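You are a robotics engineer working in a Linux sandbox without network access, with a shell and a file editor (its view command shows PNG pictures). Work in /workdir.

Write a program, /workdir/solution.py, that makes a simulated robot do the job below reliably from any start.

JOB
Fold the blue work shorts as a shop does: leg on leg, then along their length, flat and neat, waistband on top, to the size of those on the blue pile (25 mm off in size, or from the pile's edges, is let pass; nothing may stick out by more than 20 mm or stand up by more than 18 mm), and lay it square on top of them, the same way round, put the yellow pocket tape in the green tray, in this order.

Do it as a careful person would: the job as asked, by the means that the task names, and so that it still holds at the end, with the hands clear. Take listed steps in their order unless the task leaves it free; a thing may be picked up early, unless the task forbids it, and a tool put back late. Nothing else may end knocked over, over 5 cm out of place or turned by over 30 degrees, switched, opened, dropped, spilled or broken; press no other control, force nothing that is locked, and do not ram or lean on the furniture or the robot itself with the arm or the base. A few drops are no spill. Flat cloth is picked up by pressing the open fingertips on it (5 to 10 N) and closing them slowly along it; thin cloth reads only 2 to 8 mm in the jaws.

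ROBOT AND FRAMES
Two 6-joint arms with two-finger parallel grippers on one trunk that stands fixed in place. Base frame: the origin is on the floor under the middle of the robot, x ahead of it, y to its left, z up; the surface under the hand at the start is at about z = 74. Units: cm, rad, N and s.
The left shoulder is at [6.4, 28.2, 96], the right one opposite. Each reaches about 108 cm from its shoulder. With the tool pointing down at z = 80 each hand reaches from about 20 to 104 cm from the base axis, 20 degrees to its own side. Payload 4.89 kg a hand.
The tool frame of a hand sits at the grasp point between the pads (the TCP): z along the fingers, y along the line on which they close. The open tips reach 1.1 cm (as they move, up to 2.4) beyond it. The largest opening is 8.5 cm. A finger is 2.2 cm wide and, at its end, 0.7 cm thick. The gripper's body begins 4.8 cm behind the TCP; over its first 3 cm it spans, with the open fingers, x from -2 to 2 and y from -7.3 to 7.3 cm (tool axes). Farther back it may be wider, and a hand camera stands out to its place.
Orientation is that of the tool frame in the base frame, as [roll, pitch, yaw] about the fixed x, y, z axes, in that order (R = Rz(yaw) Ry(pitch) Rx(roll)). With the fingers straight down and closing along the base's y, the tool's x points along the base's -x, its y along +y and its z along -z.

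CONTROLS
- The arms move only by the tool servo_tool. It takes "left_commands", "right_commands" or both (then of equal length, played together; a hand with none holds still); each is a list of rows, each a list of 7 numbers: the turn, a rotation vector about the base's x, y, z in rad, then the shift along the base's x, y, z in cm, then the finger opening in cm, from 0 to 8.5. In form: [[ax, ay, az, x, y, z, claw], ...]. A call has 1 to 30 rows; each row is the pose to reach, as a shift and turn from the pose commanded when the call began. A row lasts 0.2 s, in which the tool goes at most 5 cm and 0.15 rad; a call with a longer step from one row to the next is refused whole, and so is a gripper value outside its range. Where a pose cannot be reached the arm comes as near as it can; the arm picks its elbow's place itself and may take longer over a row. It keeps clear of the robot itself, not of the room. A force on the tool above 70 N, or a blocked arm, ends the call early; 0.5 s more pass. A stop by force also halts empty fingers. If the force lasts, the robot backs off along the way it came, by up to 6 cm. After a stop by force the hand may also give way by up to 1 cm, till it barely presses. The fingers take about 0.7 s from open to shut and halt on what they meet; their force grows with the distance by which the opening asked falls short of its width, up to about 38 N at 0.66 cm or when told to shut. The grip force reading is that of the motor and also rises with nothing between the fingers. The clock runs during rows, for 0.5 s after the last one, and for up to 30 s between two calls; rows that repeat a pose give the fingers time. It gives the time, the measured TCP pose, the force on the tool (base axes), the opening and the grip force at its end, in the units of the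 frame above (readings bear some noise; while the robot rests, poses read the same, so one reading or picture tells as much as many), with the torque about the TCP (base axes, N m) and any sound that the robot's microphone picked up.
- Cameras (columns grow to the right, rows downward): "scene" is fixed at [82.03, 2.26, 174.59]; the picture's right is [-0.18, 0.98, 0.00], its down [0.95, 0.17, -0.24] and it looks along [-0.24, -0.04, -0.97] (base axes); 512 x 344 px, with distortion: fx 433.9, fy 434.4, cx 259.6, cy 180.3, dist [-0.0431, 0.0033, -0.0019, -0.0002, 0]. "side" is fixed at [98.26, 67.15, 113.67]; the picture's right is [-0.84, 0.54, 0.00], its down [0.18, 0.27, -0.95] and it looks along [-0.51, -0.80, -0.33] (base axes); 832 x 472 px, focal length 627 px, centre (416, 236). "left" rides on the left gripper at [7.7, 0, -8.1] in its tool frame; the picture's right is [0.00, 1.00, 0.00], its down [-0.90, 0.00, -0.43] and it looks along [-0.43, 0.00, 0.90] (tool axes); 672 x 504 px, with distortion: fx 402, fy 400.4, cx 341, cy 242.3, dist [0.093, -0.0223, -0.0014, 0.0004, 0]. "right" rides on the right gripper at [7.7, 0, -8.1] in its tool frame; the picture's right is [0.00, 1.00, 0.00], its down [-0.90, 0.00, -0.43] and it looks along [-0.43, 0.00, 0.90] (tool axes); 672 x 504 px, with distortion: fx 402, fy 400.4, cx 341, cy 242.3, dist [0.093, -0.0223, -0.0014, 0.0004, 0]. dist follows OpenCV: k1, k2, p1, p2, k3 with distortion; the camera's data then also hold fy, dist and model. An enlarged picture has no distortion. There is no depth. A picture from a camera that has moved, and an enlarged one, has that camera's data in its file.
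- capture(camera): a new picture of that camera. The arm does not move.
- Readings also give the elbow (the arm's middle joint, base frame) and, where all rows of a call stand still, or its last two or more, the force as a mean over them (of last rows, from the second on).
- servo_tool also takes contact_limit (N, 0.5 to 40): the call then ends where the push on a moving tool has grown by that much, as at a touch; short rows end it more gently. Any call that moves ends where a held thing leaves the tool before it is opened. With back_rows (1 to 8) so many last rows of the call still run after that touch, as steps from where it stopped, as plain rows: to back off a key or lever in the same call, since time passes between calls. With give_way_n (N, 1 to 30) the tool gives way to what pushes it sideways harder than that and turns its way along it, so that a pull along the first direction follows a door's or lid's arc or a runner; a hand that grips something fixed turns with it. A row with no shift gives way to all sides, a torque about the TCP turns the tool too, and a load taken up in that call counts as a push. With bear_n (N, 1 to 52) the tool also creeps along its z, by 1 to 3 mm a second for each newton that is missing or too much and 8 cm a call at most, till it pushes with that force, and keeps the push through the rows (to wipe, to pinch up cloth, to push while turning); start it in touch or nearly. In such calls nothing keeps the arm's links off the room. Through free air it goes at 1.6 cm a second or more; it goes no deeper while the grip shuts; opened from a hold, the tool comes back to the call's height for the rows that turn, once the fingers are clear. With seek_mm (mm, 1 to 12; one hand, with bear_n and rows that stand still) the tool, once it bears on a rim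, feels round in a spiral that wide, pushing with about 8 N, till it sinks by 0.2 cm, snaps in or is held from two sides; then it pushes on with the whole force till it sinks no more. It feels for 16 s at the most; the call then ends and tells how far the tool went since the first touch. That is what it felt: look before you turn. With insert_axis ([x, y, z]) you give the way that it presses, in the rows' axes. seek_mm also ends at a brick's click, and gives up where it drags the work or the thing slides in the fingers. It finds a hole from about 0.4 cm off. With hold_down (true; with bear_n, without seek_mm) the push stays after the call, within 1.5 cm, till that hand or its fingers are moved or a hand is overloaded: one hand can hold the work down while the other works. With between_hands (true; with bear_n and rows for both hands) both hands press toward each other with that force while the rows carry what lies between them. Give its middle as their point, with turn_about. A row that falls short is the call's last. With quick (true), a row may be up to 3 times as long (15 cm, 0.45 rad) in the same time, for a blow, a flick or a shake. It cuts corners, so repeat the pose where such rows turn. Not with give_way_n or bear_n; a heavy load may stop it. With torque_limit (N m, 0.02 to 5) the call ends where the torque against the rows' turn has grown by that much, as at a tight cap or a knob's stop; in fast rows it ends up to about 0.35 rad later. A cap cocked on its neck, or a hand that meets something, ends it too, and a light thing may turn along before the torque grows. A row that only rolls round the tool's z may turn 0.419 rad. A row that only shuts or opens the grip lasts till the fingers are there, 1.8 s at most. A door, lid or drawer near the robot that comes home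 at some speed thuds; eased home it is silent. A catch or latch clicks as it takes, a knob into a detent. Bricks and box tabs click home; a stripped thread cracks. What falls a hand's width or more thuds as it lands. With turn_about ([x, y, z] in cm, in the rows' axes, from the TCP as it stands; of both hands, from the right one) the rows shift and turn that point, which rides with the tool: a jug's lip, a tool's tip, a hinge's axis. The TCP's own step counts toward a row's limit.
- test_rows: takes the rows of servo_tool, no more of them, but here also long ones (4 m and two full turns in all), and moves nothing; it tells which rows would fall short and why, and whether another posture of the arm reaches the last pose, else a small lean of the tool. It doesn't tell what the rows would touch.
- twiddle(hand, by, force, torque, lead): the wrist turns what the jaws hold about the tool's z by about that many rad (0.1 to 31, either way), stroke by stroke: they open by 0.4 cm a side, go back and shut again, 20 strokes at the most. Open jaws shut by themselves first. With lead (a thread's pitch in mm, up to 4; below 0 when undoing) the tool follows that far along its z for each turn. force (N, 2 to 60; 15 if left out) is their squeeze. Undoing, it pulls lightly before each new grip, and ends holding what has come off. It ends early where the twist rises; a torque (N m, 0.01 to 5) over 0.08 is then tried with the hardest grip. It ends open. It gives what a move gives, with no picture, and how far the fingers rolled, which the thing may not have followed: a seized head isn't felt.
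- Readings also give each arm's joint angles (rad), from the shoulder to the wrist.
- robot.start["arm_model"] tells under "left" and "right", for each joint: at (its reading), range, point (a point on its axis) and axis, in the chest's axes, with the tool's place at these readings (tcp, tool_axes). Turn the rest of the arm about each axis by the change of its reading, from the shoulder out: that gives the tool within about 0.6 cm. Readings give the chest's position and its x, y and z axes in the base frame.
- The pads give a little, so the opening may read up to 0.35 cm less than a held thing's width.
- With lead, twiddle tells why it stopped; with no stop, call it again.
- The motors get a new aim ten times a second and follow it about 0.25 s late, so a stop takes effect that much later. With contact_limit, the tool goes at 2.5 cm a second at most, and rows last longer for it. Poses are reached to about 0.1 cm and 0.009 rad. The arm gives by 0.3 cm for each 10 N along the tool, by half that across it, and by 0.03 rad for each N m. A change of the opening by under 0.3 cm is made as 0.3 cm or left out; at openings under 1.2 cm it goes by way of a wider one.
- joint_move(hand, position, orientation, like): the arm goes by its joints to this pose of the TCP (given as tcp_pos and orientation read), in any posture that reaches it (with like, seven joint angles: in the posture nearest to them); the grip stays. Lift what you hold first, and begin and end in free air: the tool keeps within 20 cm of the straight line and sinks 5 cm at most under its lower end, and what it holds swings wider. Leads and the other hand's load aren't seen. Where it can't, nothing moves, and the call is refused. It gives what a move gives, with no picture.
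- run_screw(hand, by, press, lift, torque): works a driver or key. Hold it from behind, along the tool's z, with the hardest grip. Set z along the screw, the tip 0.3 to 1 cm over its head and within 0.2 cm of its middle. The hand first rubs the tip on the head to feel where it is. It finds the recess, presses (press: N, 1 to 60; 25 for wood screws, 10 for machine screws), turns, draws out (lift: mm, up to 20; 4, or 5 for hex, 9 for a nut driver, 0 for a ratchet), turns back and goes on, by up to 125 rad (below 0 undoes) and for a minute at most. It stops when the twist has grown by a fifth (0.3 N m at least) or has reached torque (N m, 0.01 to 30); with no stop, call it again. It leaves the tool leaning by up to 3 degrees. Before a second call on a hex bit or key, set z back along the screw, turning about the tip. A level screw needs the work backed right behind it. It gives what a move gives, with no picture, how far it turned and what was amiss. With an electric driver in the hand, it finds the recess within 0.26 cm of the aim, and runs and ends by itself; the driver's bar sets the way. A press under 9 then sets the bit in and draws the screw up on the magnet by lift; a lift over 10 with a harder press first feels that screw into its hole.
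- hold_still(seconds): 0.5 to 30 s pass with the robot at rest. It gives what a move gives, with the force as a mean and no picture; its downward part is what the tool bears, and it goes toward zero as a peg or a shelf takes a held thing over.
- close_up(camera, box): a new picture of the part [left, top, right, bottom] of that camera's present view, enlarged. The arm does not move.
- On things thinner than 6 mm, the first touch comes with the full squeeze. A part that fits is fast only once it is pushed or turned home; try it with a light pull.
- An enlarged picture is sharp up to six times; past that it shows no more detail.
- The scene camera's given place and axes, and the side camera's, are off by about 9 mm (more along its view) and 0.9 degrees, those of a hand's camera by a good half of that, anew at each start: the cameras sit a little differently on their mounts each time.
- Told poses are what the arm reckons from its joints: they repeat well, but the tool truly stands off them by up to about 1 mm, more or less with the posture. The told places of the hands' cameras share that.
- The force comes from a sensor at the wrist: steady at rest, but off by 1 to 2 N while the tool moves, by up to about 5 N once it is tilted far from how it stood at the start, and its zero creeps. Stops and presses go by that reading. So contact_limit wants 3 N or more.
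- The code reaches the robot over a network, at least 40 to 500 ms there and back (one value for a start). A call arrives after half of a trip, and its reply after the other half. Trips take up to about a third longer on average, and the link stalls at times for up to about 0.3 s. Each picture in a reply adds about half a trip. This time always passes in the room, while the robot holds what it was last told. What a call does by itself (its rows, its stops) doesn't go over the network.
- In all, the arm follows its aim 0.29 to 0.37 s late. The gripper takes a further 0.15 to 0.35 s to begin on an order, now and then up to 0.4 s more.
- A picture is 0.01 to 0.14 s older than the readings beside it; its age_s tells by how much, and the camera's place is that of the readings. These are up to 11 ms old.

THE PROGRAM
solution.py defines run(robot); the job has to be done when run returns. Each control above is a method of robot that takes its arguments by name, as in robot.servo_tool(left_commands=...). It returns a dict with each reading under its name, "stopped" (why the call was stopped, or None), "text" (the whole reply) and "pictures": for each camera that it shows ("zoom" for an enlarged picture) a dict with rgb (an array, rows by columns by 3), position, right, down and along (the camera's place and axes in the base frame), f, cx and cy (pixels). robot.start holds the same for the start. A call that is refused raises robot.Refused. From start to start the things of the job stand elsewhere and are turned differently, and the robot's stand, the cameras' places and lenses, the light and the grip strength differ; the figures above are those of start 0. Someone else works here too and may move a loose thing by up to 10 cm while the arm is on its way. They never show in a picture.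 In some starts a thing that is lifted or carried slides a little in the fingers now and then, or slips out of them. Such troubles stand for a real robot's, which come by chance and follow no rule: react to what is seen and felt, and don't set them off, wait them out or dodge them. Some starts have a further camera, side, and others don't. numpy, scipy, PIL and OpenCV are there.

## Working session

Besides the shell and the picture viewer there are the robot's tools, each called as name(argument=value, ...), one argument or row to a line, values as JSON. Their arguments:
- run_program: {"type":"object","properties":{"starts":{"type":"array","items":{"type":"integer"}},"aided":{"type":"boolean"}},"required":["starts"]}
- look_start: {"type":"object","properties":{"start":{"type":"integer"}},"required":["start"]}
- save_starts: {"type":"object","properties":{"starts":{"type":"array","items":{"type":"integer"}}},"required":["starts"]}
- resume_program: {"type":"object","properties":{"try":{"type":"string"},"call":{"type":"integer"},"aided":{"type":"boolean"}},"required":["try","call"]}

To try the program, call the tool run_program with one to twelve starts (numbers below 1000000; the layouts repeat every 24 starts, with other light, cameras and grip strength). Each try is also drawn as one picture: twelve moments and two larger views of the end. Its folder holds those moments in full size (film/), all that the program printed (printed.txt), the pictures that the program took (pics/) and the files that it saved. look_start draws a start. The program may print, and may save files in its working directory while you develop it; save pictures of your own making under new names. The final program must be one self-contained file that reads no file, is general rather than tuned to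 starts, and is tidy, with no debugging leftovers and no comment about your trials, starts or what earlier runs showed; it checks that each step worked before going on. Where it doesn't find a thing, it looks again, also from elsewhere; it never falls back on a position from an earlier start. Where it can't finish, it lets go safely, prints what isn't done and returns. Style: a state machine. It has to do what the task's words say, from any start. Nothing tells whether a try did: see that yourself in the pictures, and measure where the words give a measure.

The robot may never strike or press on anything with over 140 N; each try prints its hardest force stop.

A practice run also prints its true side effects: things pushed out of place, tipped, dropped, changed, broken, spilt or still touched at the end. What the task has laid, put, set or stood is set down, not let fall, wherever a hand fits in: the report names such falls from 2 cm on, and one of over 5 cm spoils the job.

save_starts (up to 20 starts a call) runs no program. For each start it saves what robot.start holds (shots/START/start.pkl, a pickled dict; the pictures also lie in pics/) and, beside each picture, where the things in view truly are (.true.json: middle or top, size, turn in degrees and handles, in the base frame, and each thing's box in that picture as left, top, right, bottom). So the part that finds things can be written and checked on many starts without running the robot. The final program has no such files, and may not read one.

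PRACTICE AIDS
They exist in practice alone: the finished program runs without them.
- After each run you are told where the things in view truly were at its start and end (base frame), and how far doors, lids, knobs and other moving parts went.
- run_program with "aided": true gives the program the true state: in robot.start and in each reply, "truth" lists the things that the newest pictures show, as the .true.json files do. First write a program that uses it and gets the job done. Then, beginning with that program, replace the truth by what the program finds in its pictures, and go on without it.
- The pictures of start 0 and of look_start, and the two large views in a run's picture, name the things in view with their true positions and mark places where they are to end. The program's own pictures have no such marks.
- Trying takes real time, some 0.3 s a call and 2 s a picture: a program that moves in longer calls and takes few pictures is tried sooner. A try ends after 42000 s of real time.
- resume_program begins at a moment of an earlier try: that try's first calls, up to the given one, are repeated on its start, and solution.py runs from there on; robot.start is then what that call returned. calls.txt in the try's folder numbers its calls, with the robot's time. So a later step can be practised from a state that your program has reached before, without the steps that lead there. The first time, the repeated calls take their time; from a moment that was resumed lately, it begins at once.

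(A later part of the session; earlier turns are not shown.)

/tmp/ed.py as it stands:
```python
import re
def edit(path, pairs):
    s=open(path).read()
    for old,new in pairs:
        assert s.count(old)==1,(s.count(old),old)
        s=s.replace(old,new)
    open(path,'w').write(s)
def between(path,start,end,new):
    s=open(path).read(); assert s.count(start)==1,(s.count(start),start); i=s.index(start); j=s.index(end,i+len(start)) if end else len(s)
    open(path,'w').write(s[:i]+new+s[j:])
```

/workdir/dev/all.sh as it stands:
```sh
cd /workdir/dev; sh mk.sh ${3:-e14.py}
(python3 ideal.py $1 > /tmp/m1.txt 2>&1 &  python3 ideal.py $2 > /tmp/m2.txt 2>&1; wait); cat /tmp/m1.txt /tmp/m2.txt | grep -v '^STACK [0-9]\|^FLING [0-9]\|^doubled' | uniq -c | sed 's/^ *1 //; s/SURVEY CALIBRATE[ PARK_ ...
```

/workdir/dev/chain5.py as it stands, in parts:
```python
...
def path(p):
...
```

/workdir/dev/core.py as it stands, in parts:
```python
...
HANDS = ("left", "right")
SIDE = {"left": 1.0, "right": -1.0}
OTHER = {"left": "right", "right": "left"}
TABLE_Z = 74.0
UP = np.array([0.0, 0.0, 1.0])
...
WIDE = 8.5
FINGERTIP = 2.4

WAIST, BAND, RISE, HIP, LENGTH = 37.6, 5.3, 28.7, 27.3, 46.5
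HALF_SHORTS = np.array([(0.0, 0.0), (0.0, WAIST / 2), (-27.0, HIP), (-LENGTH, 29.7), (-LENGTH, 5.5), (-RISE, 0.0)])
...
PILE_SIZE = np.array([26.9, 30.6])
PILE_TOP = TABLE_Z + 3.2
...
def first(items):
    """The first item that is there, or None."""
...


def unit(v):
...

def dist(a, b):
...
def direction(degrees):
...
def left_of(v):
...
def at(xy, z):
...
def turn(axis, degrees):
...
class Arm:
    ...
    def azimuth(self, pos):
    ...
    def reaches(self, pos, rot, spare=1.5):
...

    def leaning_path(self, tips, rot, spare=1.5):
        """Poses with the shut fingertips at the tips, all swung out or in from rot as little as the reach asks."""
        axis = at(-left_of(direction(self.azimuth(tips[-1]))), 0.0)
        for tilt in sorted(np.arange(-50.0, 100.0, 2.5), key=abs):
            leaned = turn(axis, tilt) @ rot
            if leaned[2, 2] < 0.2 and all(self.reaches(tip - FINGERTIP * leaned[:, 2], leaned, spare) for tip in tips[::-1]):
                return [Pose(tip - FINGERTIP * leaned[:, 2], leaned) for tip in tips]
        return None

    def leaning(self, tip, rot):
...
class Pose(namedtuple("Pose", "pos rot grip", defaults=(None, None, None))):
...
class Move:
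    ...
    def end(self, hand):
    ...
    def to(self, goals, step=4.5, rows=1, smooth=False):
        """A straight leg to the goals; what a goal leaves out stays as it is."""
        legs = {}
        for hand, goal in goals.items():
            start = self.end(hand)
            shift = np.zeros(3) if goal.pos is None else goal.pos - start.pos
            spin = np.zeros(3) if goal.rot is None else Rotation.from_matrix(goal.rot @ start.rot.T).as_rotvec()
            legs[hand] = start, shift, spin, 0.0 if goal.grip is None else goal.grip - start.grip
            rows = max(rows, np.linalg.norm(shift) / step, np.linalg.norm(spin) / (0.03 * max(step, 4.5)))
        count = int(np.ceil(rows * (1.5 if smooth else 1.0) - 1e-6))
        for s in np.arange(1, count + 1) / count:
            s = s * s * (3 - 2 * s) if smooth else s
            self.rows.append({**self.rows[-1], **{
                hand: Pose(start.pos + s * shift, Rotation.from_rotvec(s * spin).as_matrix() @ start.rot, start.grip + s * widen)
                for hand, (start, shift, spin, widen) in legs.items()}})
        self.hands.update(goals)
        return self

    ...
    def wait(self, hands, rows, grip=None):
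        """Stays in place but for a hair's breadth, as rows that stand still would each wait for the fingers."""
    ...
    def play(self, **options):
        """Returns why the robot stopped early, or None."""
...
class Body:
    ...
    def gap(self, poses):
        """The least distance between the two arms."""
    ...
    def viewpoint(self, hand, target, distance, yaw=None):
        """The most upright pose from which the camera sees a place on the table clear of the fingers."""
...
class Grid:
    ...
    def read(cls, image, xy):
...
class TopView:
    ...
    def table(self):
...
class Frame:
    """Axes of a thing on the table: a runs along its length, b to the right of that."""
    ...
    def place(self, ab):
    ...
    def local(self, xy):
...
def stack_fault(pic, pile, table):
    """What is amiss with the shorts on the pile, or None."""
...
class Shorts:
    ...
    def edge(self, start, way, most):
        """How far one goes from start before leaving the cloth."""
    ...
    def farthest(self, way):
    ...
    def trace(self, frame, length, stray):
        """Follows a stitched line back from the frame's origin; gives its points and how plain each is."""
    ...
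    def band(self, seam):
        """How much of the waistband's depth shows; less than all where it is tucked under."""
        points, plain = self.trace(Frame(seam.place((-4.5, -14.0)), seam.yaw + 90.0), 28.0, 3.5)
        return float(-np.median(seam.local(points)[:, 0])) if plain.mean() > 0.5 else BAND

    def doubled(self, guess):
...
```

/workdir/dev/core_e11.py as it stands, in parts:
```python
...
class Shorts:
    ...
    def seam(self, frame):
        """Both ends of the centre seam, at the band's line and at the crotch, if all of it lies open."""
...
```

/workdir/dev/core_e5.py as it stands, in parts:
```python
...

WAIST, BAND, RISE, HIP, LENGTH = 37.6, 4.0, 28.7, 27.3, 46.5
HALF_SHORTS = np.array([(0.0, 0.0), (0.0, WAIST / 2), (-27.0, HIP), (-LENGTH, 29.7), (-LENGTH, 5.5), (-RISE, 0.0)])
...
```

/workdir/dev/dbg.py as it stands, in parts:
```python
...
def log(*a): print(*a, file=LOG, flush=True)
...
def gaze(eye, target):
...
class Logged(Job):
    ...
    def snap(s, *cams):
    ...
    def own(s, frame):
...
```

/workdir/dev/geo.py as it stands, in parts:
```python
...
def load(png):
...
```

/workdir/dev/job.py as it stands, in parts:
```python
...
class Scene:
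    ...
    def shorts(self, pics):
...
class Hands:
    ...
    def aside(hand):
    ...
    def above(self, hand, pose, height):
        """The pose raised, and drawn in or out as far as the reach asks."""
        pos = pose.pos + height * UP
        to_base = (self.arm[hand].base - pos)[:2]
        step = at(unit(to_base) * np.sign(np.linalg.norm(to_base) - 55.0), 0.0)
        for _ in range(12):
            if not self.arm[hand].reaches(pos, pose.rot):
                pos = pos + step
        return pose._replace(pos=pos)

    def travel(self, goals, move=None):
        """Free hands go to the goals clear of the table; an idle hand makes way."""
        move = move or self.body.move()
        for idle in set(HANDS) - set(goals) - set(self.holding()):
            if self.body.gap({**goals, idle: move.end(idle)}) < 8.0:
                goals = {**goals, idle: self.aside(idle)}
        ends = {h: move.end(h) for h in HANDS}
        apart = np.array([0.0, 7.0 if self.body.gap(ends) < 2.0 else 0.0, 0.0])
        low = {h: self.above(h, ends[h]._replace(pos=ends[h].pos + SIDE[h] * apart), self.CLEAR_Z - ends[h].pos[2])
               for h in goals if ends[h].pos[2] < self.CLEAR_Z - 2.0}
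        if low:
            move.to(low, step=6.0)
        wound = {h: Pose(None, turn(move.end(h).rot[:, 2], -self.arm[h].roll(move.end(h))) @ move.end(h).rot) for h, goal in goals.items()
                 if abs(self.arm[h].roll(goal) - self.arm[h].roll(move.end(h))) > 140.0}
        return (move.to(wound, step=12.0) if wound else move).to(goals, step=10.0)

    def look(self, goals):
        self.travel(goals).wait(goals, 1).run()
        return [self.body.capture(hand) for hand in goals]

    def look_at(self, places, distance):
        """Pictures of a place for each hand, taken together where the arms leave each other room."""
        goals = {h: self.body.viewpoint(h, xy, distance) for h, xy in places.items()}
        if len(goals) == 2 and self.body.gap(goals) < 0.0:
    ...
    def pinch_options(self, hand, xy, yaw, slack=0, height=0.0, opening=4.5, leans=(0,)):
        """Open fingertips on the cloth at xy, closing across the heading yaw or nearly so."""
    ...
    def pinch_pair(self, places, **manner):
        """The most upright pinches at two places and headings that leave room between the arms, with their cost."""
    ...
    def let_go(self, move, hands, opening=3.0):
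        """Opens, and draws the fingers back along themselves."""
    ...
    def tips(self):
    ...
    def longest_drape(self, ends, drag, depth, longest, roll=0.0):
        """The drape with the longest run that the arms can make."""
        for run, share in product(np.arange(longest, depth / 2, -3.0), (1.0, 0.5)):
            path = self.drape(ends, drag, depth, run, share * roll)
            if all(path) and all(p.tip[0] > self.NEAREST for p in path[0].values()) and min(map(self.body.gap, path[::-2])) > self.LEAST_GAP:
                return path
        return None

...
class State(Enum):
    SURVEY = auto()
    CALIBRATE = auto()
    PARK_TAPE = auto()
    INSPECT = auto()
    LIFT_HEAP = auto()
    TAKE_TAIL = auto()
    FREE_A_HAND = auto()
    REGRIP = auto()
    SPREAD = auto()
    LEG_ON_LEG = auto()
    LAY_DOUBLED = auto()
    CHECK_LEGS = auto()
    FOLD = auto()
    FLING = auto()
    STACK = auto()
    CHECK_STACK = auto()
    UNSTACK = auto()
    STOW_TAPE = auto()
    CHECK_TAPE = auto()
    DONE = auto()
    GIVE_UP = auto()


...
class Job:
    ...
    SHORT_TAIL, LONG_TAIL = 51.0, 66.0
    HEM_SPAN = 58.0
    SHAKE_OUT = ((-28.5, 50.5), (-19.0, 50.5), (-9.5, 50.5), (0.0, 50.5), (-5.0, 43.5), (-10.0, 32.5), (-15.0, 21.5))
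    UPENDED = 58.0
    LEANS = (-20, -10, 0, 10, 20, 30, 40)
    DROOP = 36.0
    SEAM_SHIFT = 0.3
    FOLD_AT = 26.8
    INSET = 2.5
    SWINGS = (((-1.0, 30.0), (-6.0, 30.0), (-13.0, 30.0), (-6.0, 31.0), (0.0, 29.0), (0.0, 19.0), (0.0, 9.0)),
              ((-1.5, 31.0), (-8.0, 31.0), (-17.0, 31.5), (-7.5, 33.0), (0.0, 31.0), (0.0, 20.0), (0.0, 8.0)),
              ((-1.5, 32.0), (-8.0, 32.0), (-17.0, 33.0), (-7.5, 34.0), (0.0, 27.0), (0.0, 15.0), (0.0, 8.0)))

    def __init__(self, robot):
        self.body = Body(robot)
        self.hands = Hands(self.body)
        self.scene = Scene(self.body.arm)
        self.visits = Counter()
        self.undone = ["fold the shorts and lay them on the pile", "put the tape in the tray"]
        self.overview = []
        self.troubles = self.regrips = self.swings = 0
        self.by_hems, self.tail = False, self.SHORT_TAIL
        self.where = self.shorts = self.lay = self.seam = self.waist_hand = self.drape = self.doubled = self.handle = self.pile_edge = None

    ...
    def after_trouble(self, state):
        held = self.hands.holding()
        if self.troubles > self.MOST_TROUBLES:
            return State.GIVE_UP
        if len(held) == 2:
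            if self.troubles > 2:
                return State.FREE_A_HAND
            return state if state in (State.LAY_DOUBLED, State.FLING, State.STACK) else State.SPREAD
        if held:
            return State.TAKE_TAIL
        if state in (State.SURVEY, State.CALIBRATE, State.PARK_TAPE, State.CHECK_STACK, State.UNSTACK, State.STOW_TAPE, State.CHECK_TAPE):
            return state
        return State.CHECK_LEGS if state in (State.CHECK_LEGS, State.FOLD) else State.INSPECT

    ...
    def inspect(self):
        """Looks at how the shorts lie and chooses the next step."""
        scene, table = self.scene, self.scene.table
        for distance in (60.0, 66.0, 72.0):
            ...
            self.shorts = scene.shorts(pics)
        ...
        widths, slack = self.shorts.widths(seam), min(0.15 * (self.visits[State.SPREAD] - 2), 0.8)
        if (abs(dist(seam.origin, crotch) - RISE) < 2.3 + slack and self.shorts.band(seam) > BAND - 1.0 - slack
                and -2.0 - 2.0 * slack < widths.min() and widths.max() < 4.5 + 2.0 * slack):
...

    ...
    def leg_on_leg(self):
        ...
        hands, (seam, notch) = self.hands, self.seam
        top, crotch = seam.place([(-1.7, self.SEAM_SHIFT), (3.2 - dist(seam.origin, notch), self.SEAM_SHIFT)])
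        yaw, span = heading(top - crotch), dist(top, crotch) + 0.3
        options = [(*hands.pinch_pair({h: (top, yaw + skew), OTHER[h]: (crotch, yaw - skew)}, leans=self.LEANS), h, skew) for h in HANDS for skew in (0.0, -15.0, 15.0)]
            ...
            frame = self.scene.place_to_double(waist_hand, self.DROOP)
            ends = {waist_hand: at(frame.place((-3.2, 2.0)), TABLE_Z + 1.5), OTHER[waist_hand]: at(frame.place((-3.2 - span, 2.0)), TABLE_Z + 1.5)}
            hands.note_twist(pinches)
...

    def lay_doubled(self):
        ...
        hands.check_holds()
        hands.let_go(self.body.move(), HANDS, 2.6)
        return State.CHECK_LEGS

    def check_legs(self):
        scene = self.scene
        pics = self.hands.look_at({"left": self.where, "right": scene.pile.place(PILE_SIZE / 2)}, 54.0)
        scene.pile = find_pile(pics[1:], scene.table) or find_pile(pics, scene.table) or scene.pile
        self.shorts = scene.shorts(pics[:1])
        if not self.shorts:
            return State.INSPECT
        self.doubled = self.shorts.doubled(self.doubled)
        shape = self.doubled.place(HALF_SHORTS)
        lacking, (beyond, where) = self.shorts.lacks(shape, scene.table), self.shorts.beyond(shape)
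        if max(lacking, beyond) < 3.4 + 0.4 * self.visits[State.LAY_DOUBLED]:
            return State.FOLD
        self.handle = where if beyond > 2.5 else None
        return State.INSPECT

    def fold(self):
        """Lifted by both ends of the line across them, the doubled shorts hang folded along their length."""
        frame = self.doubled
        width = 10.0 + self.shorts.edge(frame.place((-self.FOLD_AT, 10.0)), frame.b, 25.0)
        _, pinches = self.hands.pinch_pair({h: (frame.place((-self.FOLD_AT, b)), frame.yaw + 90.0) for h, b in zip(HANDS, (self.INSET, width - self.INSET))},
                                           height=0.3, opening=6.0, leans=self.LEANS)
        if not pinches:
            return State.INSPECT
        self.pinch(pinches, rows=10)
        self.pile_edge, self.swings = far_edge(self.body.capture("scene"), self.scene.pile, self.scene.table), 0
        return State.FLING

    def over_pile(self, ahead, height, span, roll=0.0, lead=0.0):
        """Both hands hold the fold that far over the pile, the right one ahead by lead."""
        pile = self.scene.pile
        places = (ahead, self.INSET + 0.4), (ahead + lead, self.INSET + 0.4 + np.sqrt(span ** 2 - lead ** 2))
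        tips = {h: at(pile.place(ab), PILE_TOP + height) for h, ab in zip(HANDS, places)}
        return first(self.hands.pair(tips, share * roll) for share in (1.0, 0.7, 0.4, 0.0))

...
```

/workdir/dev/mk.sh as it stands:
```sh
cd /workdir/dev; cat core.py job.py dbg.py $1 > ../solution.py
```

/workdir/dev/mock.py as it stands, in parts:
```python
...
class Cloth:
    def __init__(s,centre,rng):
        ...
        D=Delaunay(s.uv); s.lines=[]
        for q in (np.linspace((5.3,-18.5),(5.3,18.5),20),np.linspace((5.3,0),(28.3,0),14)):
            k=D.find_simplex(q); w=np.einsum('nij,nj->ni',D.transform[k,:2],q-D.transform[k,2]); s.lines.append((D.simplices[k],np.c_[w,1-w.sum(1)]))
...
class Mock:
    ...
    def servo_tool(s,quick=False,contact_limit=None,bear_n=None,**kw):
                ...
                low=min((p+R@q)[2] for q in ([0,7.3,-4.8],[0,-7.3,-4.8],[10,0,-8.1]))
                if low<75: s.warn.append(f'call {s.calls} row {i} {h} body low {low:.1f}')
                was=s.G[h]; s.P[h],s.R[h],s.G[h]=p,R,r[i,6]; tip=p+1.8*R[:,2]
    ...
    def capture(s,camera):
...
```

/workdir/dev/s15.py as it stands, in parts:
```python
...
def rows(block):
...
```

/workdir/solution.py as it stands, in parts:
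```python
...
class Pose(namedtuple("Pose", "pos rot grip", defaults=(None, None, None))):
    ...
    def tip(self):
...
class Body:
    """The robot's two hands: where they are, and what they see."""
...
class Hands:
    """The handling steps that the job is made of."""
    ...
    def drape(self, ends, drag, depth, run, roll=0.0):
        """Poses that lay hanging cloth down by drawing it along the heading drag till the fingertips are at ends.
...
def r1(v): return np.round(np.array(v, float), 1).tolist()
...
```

```bash
cd /workdir/dev; cat > /tmp/e.py <<'EOF'
exec(open('/tmp/ed.py').read())
edit('core.py',[
("WAIST, BAND, RISE, HIP, LENGTH = 37.6, 5.3, 28.7, 27.3, 46.5","WAIST, BAND, RISE, HIP, LENGTH = 37.6, 4.0, 28.7, 27.3, 46.5"),
("FINGERTIP = 2.4\n","FINGERTIP = 2.4\nHAND_CORNERS = np.array([(10.0, -2.0, -8.1), (10.0, 2.0, -8.1), *product((-2.0, 2.0), (-7.3, 7.3), (-4.8,))])\n"),
('''    def leaning_path(self, tips, rot, spare=1.5):
        """Poses with the shut fingertips at the tips, all swung out or in from rot as little as the reach asks."""
        axis = at(-left_of(direction(self.azimuth(tips[-1]))), 0.0)
        for tilt in sorted(np.arange(-50.0, 100.0, 2.5), key=abs):
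            leaned = turn(axis, tilt) @ rot
            if leaned[2, 2] < 0.2 and all(self.reaches(tip - FINGERTIP * leaned[:, 2], leaned, spare) for tip in tips[::-1]):
                return [Pose(tip - FINGERTIP * leaned[:, 2], leaned) for tip in tips]
        return None
''','''    def within(self, pos, rot, spare=1.5):
        """The place, drawn in or out as far as the reach asks."""
        to_base = (self.base - pos)[:2]
        step = at(unit(to_base) * np.sign(np.linalg.norm(to_base) - 55.0), 0.0)
        return next((pos + k * step for k in range(13) if self.reaches(pos + k * step, rot, spare)), pos)

    def leaning_path(self, tips, rot, spare=1.5):
        """Poses with the shut fingertips at the tips, all swung out or in from rot as little as the reach asks.

        A pose is raised a little where the hand's body would touch the table.
        """
        axis = at(-left_of(direction(self.azimuth(tips[-1]))), 0.0)
        for tilt in sorted(np.arange(-50.0, 100.0, 2.5), key=abs):
            leaned = turn(axis, tilt) @ rot
            places = np.array(tips) - FINGERTIP * leaned[:, 2]
            raised = np.maximum(TABLE_Z + 0.8 - places[:, 2] - (HAND_CORNERS @ leaned[2]).min(), 0.0)
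            places[:, 2] += raised
            if leaned[2, 2] < 0.2 and raised.max() < 3.5 and all(self.reaches(pos, leaned, spare) for pos in places[::-1]):
                return [Pose(pos, leaned) for pos in places]
        return None
'''),
('''            self.rows.append({**self.rows[-1], **{
                hand: Pose(start.pos + s * shift, Rotation.from_rotvec(s * spin).as_matrix() @ start.rot, start.grip + s * widen)
                for hand, (start, shift, spin, widen) in legs.items()}})
''','''            row = dict(self.rows[-1])
            for hand, (start, shift, spin, widen) in legs.items():
                pos, rot = start.pos + s * shift, Rotation.from_rotvec(s * spin).as_matrix() @ start.rot
                row[hand] = Pose(self.body.arm[hand].within(pos, rot, 0.5) if s < 1.0 else pos, rot, start.grip + s * widen)
            self.rows.append(row)
'''),
('''        """A straight leg to the goals; what a goal leaves out stays as it is."""''','''        """A leg to the goals, as straight as the reach allows; what a goal leaves out stays as it is."""'''),
('''        """How much of the waistband's depth shows; less than all where it is tucked under."""
        points, plain = self.trace(Frame(seam.place((-4.5, -14.0)), seam.yaw + 90.0), 28.0, 3.5)
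        return float(-np.median(seam.local(points)[:, 0])) if plain.mean() > 0.5 else BAND
''','''        """How far the waistband's stitching lies from the waist's edge: less than its depth where it is tucked under."""
        points, plain = self.trace(Frame(seam.place((-4.5, -14.0)), seam.yaw + 90.0), 28.0, 3.5)
        return float(-np.median(seam.local(points[14:-14])[:, 0])) if plain.mean() > 0.5 else BAND
'''),
])
edit('job.py',[
('''        pos = pose.pos + height * UP
        to_base = (self.arm[hand].base - pos)[:2]
        step = at(unit(to_base) * np.sign(np.linalg.norm(to_base) - 55.0), 0.0)
        for _ in range(12):
            if not self.arm[hand].reaches(pos, pose.rot):
                pos = pos + step
        return pose._replace(pos=pos)
''','''        return pose._replace(pos=self.arm[hand].within(pose.pos + height * UP, pose.rot))
'''),
('''        ends = {h: move.end(h) for h in HANDS}
        apart = np.array([0.0, 7.0 if self.body.gap(ends) < 2.0 else 0.0, 0.0])
        low = {h: self.above(h, ends[h]._replace(pos=ends[h].pos + SIDE[h] * apart), self.CLEAR_Z - ends[h].pos[2])
               for h in goals if ends[h].pos[2] < self.CLEAR_Z - 2.0}
        if low:
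            move.to(low, step=6.0)
''','''        ends = {h: move.end(h) for h in HANDS}
        low = [h for h in goals if ends[h].pos[2] < self.CLEAR_Z - 2.0]
        if self.body.gap(ends) < 2.0:
            for hand in sorted(low, key=lambda h: -SIDE[h] * ends[h].pos[1]):
                parted = ends[hand]._replace(pos=ends[hand].pos + (0.0, 7.0 * SIDE[hand], 0.0))
                move.to({hand: self.above(hand, parted, self.CLEAR_Z - parted.pos[2])}, step=6.0)
        elif low:
            move.to({h: self.above(h, ends[h], self.CLEAR_Z - ends[h].pos[2]) for h in low}, step=6.0)
'''),
('''    def look(self, goals):
        self.travel(goals).wait(goals, 1).run()
        return [self.body.capture(hand) for hand in goals]
''','''    def look(self, goals):
        """Pictures from the goals, or from as near to them as the arms come in two goes."""
        for _ in range(2):
            if not self.travel(goals).wait(goals, 1).play():
                break
        return [self.body.capture(hand) for hand in goals]
'''),
('''    STACK = auto()
    CHECK_STACK''','''    STACK = auto()
    SMOOTH = auto()
    CHECK_STACK'''),
('''    INSET = 2.5
''','''    INSET = 2.5
    PATS = ((2.5, 23.5), (16.5, 25.0), (22.0, 15.5), (25.0, 15.5), (25.0, 10.0), (25.0, 4.5), (2.5, 5.0))
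'''),
('''        if state in (State.SURVEY, State.CALIBRATE, State.PARK_TAPE, State.CHECK_STACK, State.UNSTACK, State.STOW_TAPE, State.CHECK_TAPE):
            return state
''','''        if state in (State.CALIBRATE, State.SMOOTH) and self.troubles > 1:
            return State(state.value + 1)
        if state in (State.SURVEY, State.CALIBRATE, State.PARK_TAPE, State.SMOOTH, State.CHECK_STACK, State.UNSTACK, State.STOW_TAPE, State.CHECK_TAPE):
            return state
'''),
("self.shorts.band(seam) > BAND - 1.0 - slack","self.shorts.band(seam) > BAND - 0.7 - slack"),
("        top, crotch = seam.place([(-1.7, self.SEAM_SHIFT), (3.2 - dist(seam.origin, notch), self.SEAM_SHIFT)])\n",
 "        top, crotch = seam.place([(1.7 - max(self.shorts.band(seam), BAND), self.SEAM_SHIFT), (3.2 - dist(seam.origin, notch), self.SEAM_SHIFT)])\n"),
("ends = {waist_hand: at(frame.place((-3.2, 2.0)), TABLE_Z + 1.5), OTHER[waist_hand]: at(frame.place((-3.2 - span, 2.0)), TABLE_Z + 1.5)}",
 "ends = {waist_hand: at(frame.place((-2.3, 2.0)), TABLE_Z + 1.5), OTHER[waist_hand]: at(frame.place((-2.3 - span, 2.0)), TABLE_Z + 1.5)}"),
('''        """Lifted by both ends of the line across them, the doubled shorts hang folded along their length."""
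        frame = self.doubled
        width = 10.0 + self.shorts.edge(frame.place((-self.FOLD_AT, 10.0)), frame.b, 25.0)
        _, pinches = self.hands.pinch_pair({h: (frame.place((-self.FOLD_AT, b)), frame.yaw + 90.0) for h, b in zip(HANDS, (self.INSET, width - self.INSET))},
                                           height=0.3, opening=6.0, leans=self.LEANS)
''','''        """Lifted by both ends of the line across them, the doubled shorts hang folded along their length.

        Where the hems fall short of the pile's width, the line is skewed so that they swing out to it.
        """
        frame = self.doubled
        hip = 10.0 + self.shorts.edge(frame.place((-self.FOLD_AT, 10.0)), frame.b, 25.0)
        self.skew = np.clip((PILE_SIZE[1] + 0.9 - frame.local(self.shorts.farthest(frame.b))[1]) / 1.7, 0.0, 1.2)
        ends = frame.place([(0.3 * self.skew - self.FOLD_AT, self.INSET), (-0.7 * self.skew - self.FOLD_AT, hip - self.INSET)])
        _, pinches = self.hands.pinch_pair({h: (xy, frame.yaw + 90.0) for h, xy in zip(HANDS, ends)}, height=0.3, opening=6.0, leans=self.LEANS)
'''),
('''        pile = self.scene.pile
        places = (ahead, self.INSET + 0.4), (ahead + lead, self.INSET + 0.4 + np.sqrt(span ** 2 - lead ** 2))
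''','''        pile, ahead, lead = self.scene.pile, ahead + 0.3 * self.skew, lead - self.skew
        places = (ahead, self.INSET), (ahead + lead, self.INSET + np.sqrt(span ** 2 - lead ** 2))
'''),
("self.troubles = self.regrips = self.swings = 0","self.troubles = self.regrips = self.swings = self.skew = 0"),
('''        hands.let_go(self.body.move(), HANDS, 2.6)
        return State.CHECK_STACK

    def check_stack(self):
        scene = self.scene
        view = self.body.viewpoint("right", scene.pile.place(PILE_SIZE / 2), 47.0 + 3.0 * (self.visits[State.CHECK_STACK] % 3))
        self.hands.travel({"left": self.hands.aside("left"), "right": view}).wait(HANDS, 1).run()
        fault = stack_fault(self.body.capture("right"), scene.pile, scene.table)
''','''        hands.let_go(self.body.move(), HANDS, 2.6)
        return State.SMOOTH

    def smooth(self):
        """The right hand's open fingertips pat the corners and the waistband flat."""
        hands, pile = self.hands, self.scene.pile
        pats = [pat.pose for ab in self.PATS for pat in hands.pinch_options("right", pile.place(ab), pile.yaw, 30, PILE_TOP - TABLE_Z - 0.1, 3.5)[:1]]
        move = hands.travel({"left": hands.aside("left"), "right": hands.above("right", pats[0], 9.0)})
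        for pat in pats:
            raised = {"right": hands.above("right", pat, 5.5)}
            move.to(raised, step=9.0).wait(raised, 1).to({"right": pat}, step=2.0).wait(raised, 2).to(raised, step=3.0)
        move.run()
        return State.CHECK_STACK

    def check_stack(self):
        scene = self.scene
        pic, = self.hands.look_at({"right": scene.pile.place(PILE_SIZE / 2)}, 47.0 + 3.0 * (self.visits[State.CHECK_STACK] % 3))
        fault = stack_fault(pic, scene.pile, scene.table)
'''),
])
edit('mock.py',[("np.linspace((5.3,-18.5),(5.3,18.5),20),np.linspace((5.3,0),(28.3,0),14)","np.linspace((4,-18.5),(4,18.5),20),np.linspace((4,0),(28.3,0),14)"),
("if low<75:","if low<74.6:")])
EOF
python3 /tmp/e.py
cat > e16.py <<'EOF'
class Dev(Logged):
    CAP = 250.0
    MOST_STACKINGS = 1
    def __init__(s, robot):
        super().__init__(robot); old = s.hands.check_holds; s.n = 0
        def check(hands=HANDS):
            if s.spy.tag == 'LAY_DOUBLED' and s.hands.tips()['left'][2] > 90: s.snap('side', 'scene')
            old(hands)
        s.hands.check_holds = check
    def low(s, eye, target):
        old = s.spy.tag; s.spy.tag = 'low'
        try:
            goal = gaze(eye, target)
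            hand = first(h for h in HANDS if s.body.arm[h].reaches(goal.pos, goal.rot))
            if hand: s.hands.look({hand: goal})
        except Trouble as e: log('no low view', e)
        s.snap('side'); s.spy.tag = old
    def step(s, state):
        if state in (State.FOLD, State.FLING, State.STACK, State.SMOOTH, State.LAY_DOUBLED, State.CHECK_LEGS, State.LEG_ON_LEG): s.CAP += 14
        nxt = super().step(state)
        if state is State.FOLD: log('skew', s.skew); print('skew %.1f' % s.skew)
        if state in (State.FLING, State.STACK, State.SMOOTH): log('on pile', s.own(s.scene.pile)); print(state.name, s.swings, nxt.name, s.own(s.scene.pile)[:120])
        if state is State.STACK: s.snap('scene', 'side')
        if state is State.CHECK_LEGS: print('doubled', nxt.name, s.own(s.doubled)[:120])
        if state is State.CHECK_STACK:
            log('truth', s.spy.truth); P = s.scene.pile
            s.low(at(P.place((-2.0, -36.0)), TABLE_Z + 16.0), at(P.place((12.0, 10.0)), PILE_TOP))
        return nxt
def run(robot): Dev(robot).run()
EOF
sed -i 's/\^STACK \[0-9\]/^STACK [0-9]\\|^SMOOTH [0-9]\\|^skew/; s/FLING STACK CHECK_STACK/FLING STACK SMOOTH CHECK_STACK/' all.sh; time sh all.sh 0,2,5,6,7,8 1,11,14,20,21,23 e16.py
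```

```text
.. REGRIP SPREAD INSPECT OK t 219
## layout 0 reach 20.0 | spread [55.  8.] -0 over -3 | spread [53. 12.] -0 over -1 | run50 | tilt [10, 20] | double [99. 28.] 5 hem [1.3 3.5] | tilt [0, 0] | lanes 0 11
.. REGRIP SPREAD INSPECT OK t 221
## layout 2 reach 20.0 | spread [65. 18.] -0 over -3 | spread [57. 18.] 5 over 5 | run50 | tilt [10, 20] | double [97. 34.] 5 hem [-10.8  -8.6] | tilt [0, 0] | lanes 0 0
.. REGRIP SPREAD INSPECT OK t 220
## layout 5 reach 20.0 | spread [59. 10.] 0 over -2 | spread [57. 12.] 10 over -0 | run50 | tilt [10, 20] | double [105.  22.] 0 hem [1.6 1.6] | tilt [0, 0] | lanes 11 11
.. REGRIP SPREAD INSPECT OK t 207
## layout 6 reach 20.0 | spread [37. 12.] 0 over -15 | spread [37. 12.] 0 over -15 | run44 | tilt [0, 10] | double [79. 40.] 10 hem [12.2 16.4] | tilt [0, 0] | lanes 9 9 | WARN STACK ['call 76 row 5 right unreachable [ 47. -48.  82.]']
.. REGRIP SPREAD INSPECT OK t 225
## layout 7 reach 20.0 | spread [71. 18.] -45 over -5 | spread [69. 22.] -50 over -1 | WARN SPREAD ['call 50 row 4 left unreachable [ 88.  45. 127.]'] | run50 | tilt [0, 20] | double [103.  -6.] -55 hem [-1.7 -5.9] | tilt [0, 0] | lanes 0 0 | WARN STOW_TAPE ['call 102 row 1 gap -3.9', 'call 102 row 2 gap -3.9']
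.. REGRIP SPREAD INSPECT OK t 214
## layout 8 reach 20.0 | spread [71. 18.] -45 over -5 | spread [69. 20.] -50 over -3 | WARN SPREAD ['call 47 row 4 left unreachable [ 88.  43. 127.]'] | run50 | tilt [10, 25] | double [103.  -6.] -55 hem [-1.7 -5.9] | tilt [0, 0] | lanes 11 11 | WARN STOW_TAPE ['call 99 row 1 gap -3.9', 'call 99 row 2 gap -3.9']
.. REGRIP SPREAD INSPECT OK t 222
## layout 1 reach 12.0 | spread [55.  2.] 0 over -3 | spread [53. 10.] 0 over -1 | run50 | tilt [10, 20] | double [99. 22.] 5 hem [1.4 3.5] | tilt [0, 0] | lanes 11 11
.. REGRIP SPREAD INSPECT OK t 208
## layout 11 reach 20.0 | spread [45.  2.] 0 over -13 | spread [43. 10.] 0 over -11 | run50 | tilt [0, 10] | double [89. 24.] 5 hem [11.2 13.3] | tilt [0, 0] | lanes 8 8
.. REGRIP SPREAD INSPECT LEG_ON_LEG REGRIP SPREAD INSPECT LEG_ON_LEG REGRIP LIFT_HEAP TAKE_TAIL SPREAD INSPECT LEG_ON_LEG REGRIP SPREAD INSPECT LEG_ON_LEG REGRIP SPREAD INSPECT OK t 331
## layout 14 reach 18.0 | spread [61. 20.] 0 over -4 | spread [53. 22.] 0 over 4 | spread [53. 22.] 0 over 4 | spread [61. 24.] 0 over -4 | spread [53. 22.] 0 over 4 | spread [53. 22.] 0 over 4 | run44 | tilt [0, 10] | double [105.  32.] 0 hem [1.5 1.5] | tilt [0, 0] | lanes 11 11
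.. REGRIP SPREAD INSPECT LEG_ON_LEG REGRIP SPREAD INSPECT OK t 244
## layout 20 reach 20.0 | spread [61. 18.] 0 over -4 | spread [53. 18.] 0 over 4 | spread [53. 18.] 0 over 4 | run44 | tilt [5, 10] | double [105.  32.] 0 hem [1.5 1.5] | tilt [0, 0] | lanes 0 0
.. REGRIP SPREAD INSPECT OK t 210
## layout 21 reach 18.0 | spread [45. 10.] 0 over -13 | spread [43. 12.] 0 over -11 | run50 | tilt [0, 10] | double [89. 30.] 5 hem [11.2 13.3] | tilt [0, 0] | lanes 5 5
.. REGRIP SPREAD INSPECT OK t 223
## layout 23 reach 19.0 | spread [61.  2.] 0 over -4 | spread [57. 12.] 10 over -0 | run50 | tilt [10, 20] | double [103.  26.] 10 hem [1.2 5.4] | tilt [0, 0] | lanes 11 11
real	6m35.663s
user	8m32.420s
sys	0m13.111s
```

```bash
cd /workdir/dev; cat > /tmp/d1.py <<'EOF'
import sys,pickle; sys.path.insert(0,'/workdir'); sys.path.insert(0,'/workdir/dev')
import os; os.chdir('/tmp')
from solution import *
st=pickle.load(open('/workdir/shots/14/start.pkl','rb'))
class R: start=st
b=Body(R); H=Hands(b)
for org,yaw in (((105,32),0),((105,24),0),((103,30),0),((101,30),5),((99,28),5)):
  f=Frame(org,yaw)
  for tw in (0,):
    H.twist={'left':tw,'right':-tw}
    ends={'left':at(f.place((-2.3,2)),75.5),'right':at(f.place((-2.3-23.5,2)),75.5)}
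    for roll in (45,22,0):
      for run in (50,44):
        p=H.drape(ends,yaw+90-36,33.5,run,roll)
        tilt=lambda q:round(np.degrees(np.arccos(-q.rot[2,2])))
        print(org,yaw,roll,run,''.join('x' if not q else '.' for q in p),[round(b.gap(q),1) for q in p[::-2] if q],[(tilt(q),r1(q.tip[2])) for q in (p[-1] or {}).values()], p[0] and [r1(q.tip) for q in p[0].values()])
EOF
python3 /tmp/d1.py; grep -n "LEG_ON_LEG" -B3 /tmp/mock/14/log.txt | cut -c1-250 | head -30
```

```text
(105, 32) 0 45 50 ...............xx.xxx [6.4, -1.3, 0.7, -0.2, -1.0, -0.1, 1.4, 0.8] [] [[65.2, -21.6, 128.3], [49.8, -10.5, 114.5]]
(105, 32) 0 45 44 ..............xx.xxx [7.1, -1.3, 0.7, -0.2, -1.0, -0.6, 0.5] [] [[68.7, -16.8, 128.3], [53.3, -5.6, 114.5]]
(105, 32) 0 22 50 ...............x..... [2.3, 2.8, 7.1, 5.7, -1.3, 0.7, -0.2, -1.0, -0.1, 1.4, 0.8] [(26, 75.5), (42, 75.5)] [[65.2, -21.6, 128.3], [49.8, -10.5, 114.5]]
(105, 32) 0 22 44 .................... [2.3, 2.7, 7.1, 6.5, -1.3, 0.7, -0.2, -1.0, -0.6, 0.5] [(26, 75.5), (42, 75.5)] [[68.7, -16.8, 128.3], [53.3, -5.6, 114.5]]
(105, 32) 0 0 50 ..................... [1.6, 3.0, 2.6, 5.1, -1.3, 0.7, -0.2, -1.0, -0.1, 1.4, 0.8] [(15, 75.5), (30, 75.5)] [[65.2, -21.6, 128.3], [49.8, -10.5, 114.5]]
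(105, 32) 0 0 44 .................... [1.6, 3.0, 2.6, 5.8, -1.3, 0.7, -0.2, -1.0, -0.6, 0.5] [(15, 75.5), (30, 75.5)] [[68.7, -16.8, 128.3], [53.3, -5.6, 114.5]]
(105, 24) 0 45 50 ..................... [-0.9, 1.9, 3.4, -0.2, 1.3, 0.6, -0.0, -0.5, 0.7, 0.8, -0.4] [(50, 75.8), (46, 75.5)] [[65.2, -29.6, 128.3], [49.8, -18.5, 114.5]]
(105, 24) 0 45 44 .................... [-0.9, 1.8, 3.5, 0.5, 1.3, 0.7, 0.0, -0.5, 0.2, -0.4] [(50, 75.8), (46, 75.5)] [[68.7, -24.8, 128.3], [53.3, -13.6, 114.5]]
(105, 24) 0 22 50 ..................... [3.2, 1.9, -0.0, -0.1, 1.3, 0.6, -0.0, -0.5, 0.7, 0.8, -0.4] [(27, 75.5), (27, 75.5)] [[65.2, -29.6, 128.3], [49.8, -18.5, 114.5]]
(105, 24) 0 22 44 .................... [3.2, 2.0, -0.0, -0.1, 1.3, 0.7, 0.0, -0.5, 0.2, -0.4] [(27, 75.5), (27, 75.5)] [[68.7, -24.8, 128.3], [53.3, -13.6, 114.5]]
(105, 24) 0 0 50 ..................... [-1.1, -1.2, -0.4, -0.8, 1.3, 0.6, -0.0, -0.5, 0.7, 0.8, -0.4] [(19, 75.5), (24, 75.5)] [[65.2, -29.6, 128.3], [49.8, -18.5, 114.5]]
(105, 24) 0 0 44 .................... [-1.1, -1.2, -0.5, -0.8, 1.3, 0.7, 0.0, -0.5, 0.2, -0.4] [(19, 75.5), (24, 75.5)] [[68.7, -24.8, 128.3], [53.3, -13.6, 114.5]]
(103, 30) 0 45 50 ..................... [-1.8, -0.7, 6.4, 2.3, 1.0, 1.1, 0.3, -0.4, 0.8, 2.3, 0.8] [(46, 75.5), (54, 76.8)] [[63.2, -23.6, 128.3], [47.8, -12.5, 114.5]]
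(103, 30) 0 45 44 .................... [-1.8, -0.9, 6.4, 2.9, 1.0, 1.1, 0.4, -0.3, 0.2, 1.4] [(46, 75.5), (54, 76.8)] [[66.7, -18.8, 128.3], [51.3, -7.6, 114.5]]
(103, 30) 0 22 50 ..................... [2.1, 2.0, 2.9, 1.9, 1.0, 1.1, 0.3, -0.4, 0.8, 2.3, 0.8] [(24, 75.5), (31, 75.5)] [[63.2, -23.6, 128.3], [47.8, -12.5, 114.5]]
(103, 30) 0 22 44 .................... [2.1, 1.9, 2.9, 2.4, 1.0, 1.1, 0.4, -0.3, 0.2, 1.4] [(24, 75.5), (31, 75.5)] [[66.7, -18.8, 128.3], [51.3, -7.6, 114.5]]
(103, 30) 0 0 50 ..................... [0.5, 1.5, -0.7, 1.9, 1.0, 1.1, 0.3, -0.4, 0.8, 2.3, 0.8] [(12, 75.5), (23, 75.5)] [[63.2, -23.6, 128.3], [47.8, -12.5, 114.5]]
(103, 30) 0 0 44 .................... [0.5, 1.6, -0.7, 1.9, 1.0, 1.1, 0.4, -0.3, 0.2, 1.4] [(12, 75.5), (23, 75.5)] [[66.7, -18.8, 128.3], [51.3, -7.6, 114.5]]
(101, 30) 5 45 50 ..................... [-1.4, 1.9, 2.8, -0.3, -1.3, 2.1, 1.7, 1.4, 2.8, 2.2, 1.1] [(46, 75.5), (58, 77.9)] [[66.0, -26.9, 128.3], [49.7, -17.1, 114.5]]
(101, 30) 5 45 44 .................... [-1.4, 1.9, 2.8, 0.1, -1.3, 2.1, 1.7, 1.4, 2.3, 0.9] [(46, 75.5), (58, 77.9)] [[69.1, -21.7, 128.3], [52.8, -12.0, 114.5]]
(101, 30) 5 22 50 ..................... [1.5, 5.4, -0.7, -0.3, -1.3, 2.1, 1.7, 1.4, 2.8, 2.2, 1.1] [(22, 75.5), (28, 75.5)] [[66.0, -26.9, 128.3], [49.7, -17.1, 114.5]]
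(101, 30) 5 22 44 .................... [1.5, 5.3, -0.7, -0.3, -1.3, 2.1, 1.7, 1.4, 2.3, 0.9] [(22, 75.5), (28, 75.5)] [[69.1, -21.7, 128.3], [52.8, -12.0, 114.5]]
(101, 30) 5 0 50 ..................... [0.9, 0.1, 0.7, -0.6, -1.3, 2.1, 1.7, 1.4, 2.8, 2.2, 1.1] [(8, 75.5), (15, 75.5)] [[66.0, -26.9, 128.3], [49.7, -17.1, 114.5]]
(101, 30) 5 0 44 .................... [0.9, 0.1, 0.7, -0.6, -1.3, 2.1, 1.7, 1.4, 2.3, 0.9] [(8, 75.5), (15, 75.5)] [[69.1, -21.7, 128.3], [52.8, -12.0, 114.5]]
(99, 28) 5 45 50 ..................... [-0.9, 4.0, 0.4, 2.0, 2.9, 2.7, 2.4, 2.3, 3.2, 2.3, 0.2] [(45, 75.5), (42, 75.5)] [[64.0, -28.9, 128.3], [47.7, -19.1, 114.5]]
(99, 28) 5 45 44 .................... [-0.9, 4.0, 0.4, 1.9, -1.5, 2.7, 2.4, 2.3, 3.2, 1.0] [(45, 75.5), (42, 75.5)] [[67.1, -23.7, 128.3], [50.8, -14.0, 114.5]]
(99, 28) 5 22 50 ..................... [2.9, 2.7, 1.4, 2.2, 2.9, 2.7, 2.4, 2.3, 3.2, 2.3, 0.2] [(22, 75.5), (23, 75.5)] [[64.0, -28.9, 128.3], [47.7, -19.1, 114.5]]
(99, 28) 5 22 44 .................... [2.9, 2.7, 1.4, 2.1, -1.5, 2.7, 2.4, 2.3, 3.2, 1.0] [(22, 75.5), (23, 75.5)] [[67.1, -23.7, 128.3], [50.8, -14.0, 114.5]]
(99, 28) 5 0 50 ..................... [-1.1, 1.8, 1.5, 2.3, 2.9, 2.7, 2.4, 2.3, 3.2, 2.3, 0.2] [(5, 75.5), (7, 75.5)] [[64.0, -28.9, 128.3], [47.7, -19.1, 114.5]]
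(99, 28) 5 0 44 .................... [-1.1, 1.8, 1.5, 2.3, -1.5, 2.7, 2.4, 2.3, 3.2, 1.0] [(5, 75.5), (7, 75.5)] [[67.1, -23.7, 128.3], [50.8, -14.0, 114.5]]
113-  #56 capture left INSPECT
114-  #57 capture right INSPECT
115-area 1681.625 seam (array([97. , 22.3]), 0.11545391257007712, array([68.4, 22.2]), 28.600000000000005, [[-0.2, -1.6, -0.7], [0.5, -0.7, 0.1]], 'band', 4.2499999999999964) lay (array([53., 22.]), 0.0, [array([58. , 49.2]), array([58. , -5.2])], 8.
116:== LEG_ON_LEG
--
136-  #66 capture left INSPECT
137-  #67 capture right INSPECT
138-area 1681.4375 seam (array([97. , 22.3]), 0.11545391257007712, array([68.4, 22.2]), 28.600000000000005, [[-0.2, -1.6, -0.7], [0.5, -0.7, 0.1]], 'band', 4.2499999999999964) lay (array([53., 22.]), 0.0, [array([58. , 49.2]), array([58. , -5.2])], 8
139:== LEG_ON_LEG
--
172-  #82 capture left INSPECT
173-  #83 capture right INSPECT
174-area 1742.875 seam (array([104.7,  24.2]), 0.11545391257007712, array([76.4, 24.2]), 28.300000000000004, [[-0.2, -1.7, -0.7], [0.3, -0.6, 0.4]], 'band', 3.624999999999997) lay (array([61., 24.]), 0.0, [array([61. , 51.2]), array([61. , -3.2])], 1
175:== LEG_ON_LEG
--
195-  #92 capture left INSPECT
196-  #93 capture right INSPECT
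197-area 1681.5 seam (array([97. , 22.3]), 0.11545391257007712, array([68.4, 22.2]), 28.600000000000005, [[-0.2, -1.4, -0.7], [0.5, -0.7, 0.1]], 'band', 4.2499999999999964) lay (array([53., 22.]), 0.0, [array([58. , 49.2]), array([58. , -5.2])], 8.93
198:== LEG_ON_LEG
--
218-  #102 capture left INSPECT
219-  #103 capture right INSPECT
220-area 1681.875 seam (array([97. , 22.3]), 0.11545391257007712, array([68.4, 22.2]), 28.600000000000005, [[-0.2, -1.4, -0.7], [0.5, -0.7, 0.1]], 'band', 3.999999999999992) lay (array([53., 22.]), 0.0, [array([58. , 49.2]), array([58. , -5.2])], 8.9
221:== LEG_ON_LEG
```

```bash
cd /workdir/dev; cat > /tmp/e.py <<'EOF'
exec(open('/tmp/ed.py').read())
edit('core.py',[("raised.max() < 3.5","raised.max() < 4.5")])
edit('job.py',[("product(np.arange(longest, depth / 2, -3.0), (1.0, 0.5))","product(np.arange(longest, depth / 2, -3.0), (1.0, 0.5, 0.0))")])
EOF
python3 /tmp/e.py; time sh all.sh 14,9 20,4 e16.py; grep -n "#47 \|#46 \|#48 " /tmp/mock/8/log.txt | cut -c1-200
```

```text
.. REGRIP SPREAD INSPECT OK t 218
## layout 14 reach 18.0 | spread [61. 20.] 0 over -4 | spread [53. 22.] 0 over 4 | run50 | tilt [0, 10] | double [105.  32.] 0 hem [1.5 1.5] | tilt [0, 0] | lanes 11 11
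.. REGRIP SPREAD INSPECT OK t 220
## layout 9 reach 20.0 | spread [59. 10.] 0 over -2 | spread [57. 12.] 10 over -0 | run50 | tilt [10, 20] | double [105.  22.] 0 hem [1.6 1.6] | tilt [0, 0] | lanes 11 11
.. REGRIP SPREAD INSPECT OK t 221
## layout 20 reach 20.0 | spread [61. 18.] 0 over -4 | spread [53. 18.] 0 over 4 | run50 | tilt [5, 10] | double [105.  32.] 0 hem [1.5 1.5] | tilt [0, 0] | lanes 0 0
.. REGRIP SPREAD INSPECT OK t 221
## layout 4 reach 20.0 | spread [55. 18.] -0 over -3 | spread [53. 22.] -0 over -1 | run50 | tilt [0, 10] | double [99. 38.] 5 hem [1.3 3.5] | tilt [0, 0] | lanes 0 0
90:  #46 rows 12 wall 21 t 88.9  L [ 84.5  40.2 126.7] F[0 0 0] o0.48 R [ 46.5   8.3 126.7] F[0 0 0] o0.48
92:  #47 rows 5 wall 22 t 92.7 the force on the tool changed by as much as was asked L [ 88.2  43.3 126.7] F[0 0 0] o0.48 R [ 42.7   5.1 126.7] F[0 0 0] o0.48
94:  #48 rows 15 wall 22 t 96.8  L [91.2 38.6 77.6] F[0 0 0] o0.48 R [46.8  1.4 77.6] F[0 0 0] o0.48
real	1m4.558s
user	1m54.853s
sys	0m4.969s
```

```bash
cd /workdir/dev; cp core.py core_e16.py; cp job.py job_e16.py; sh mk.sh e16.py
```

```text
(no output)
```

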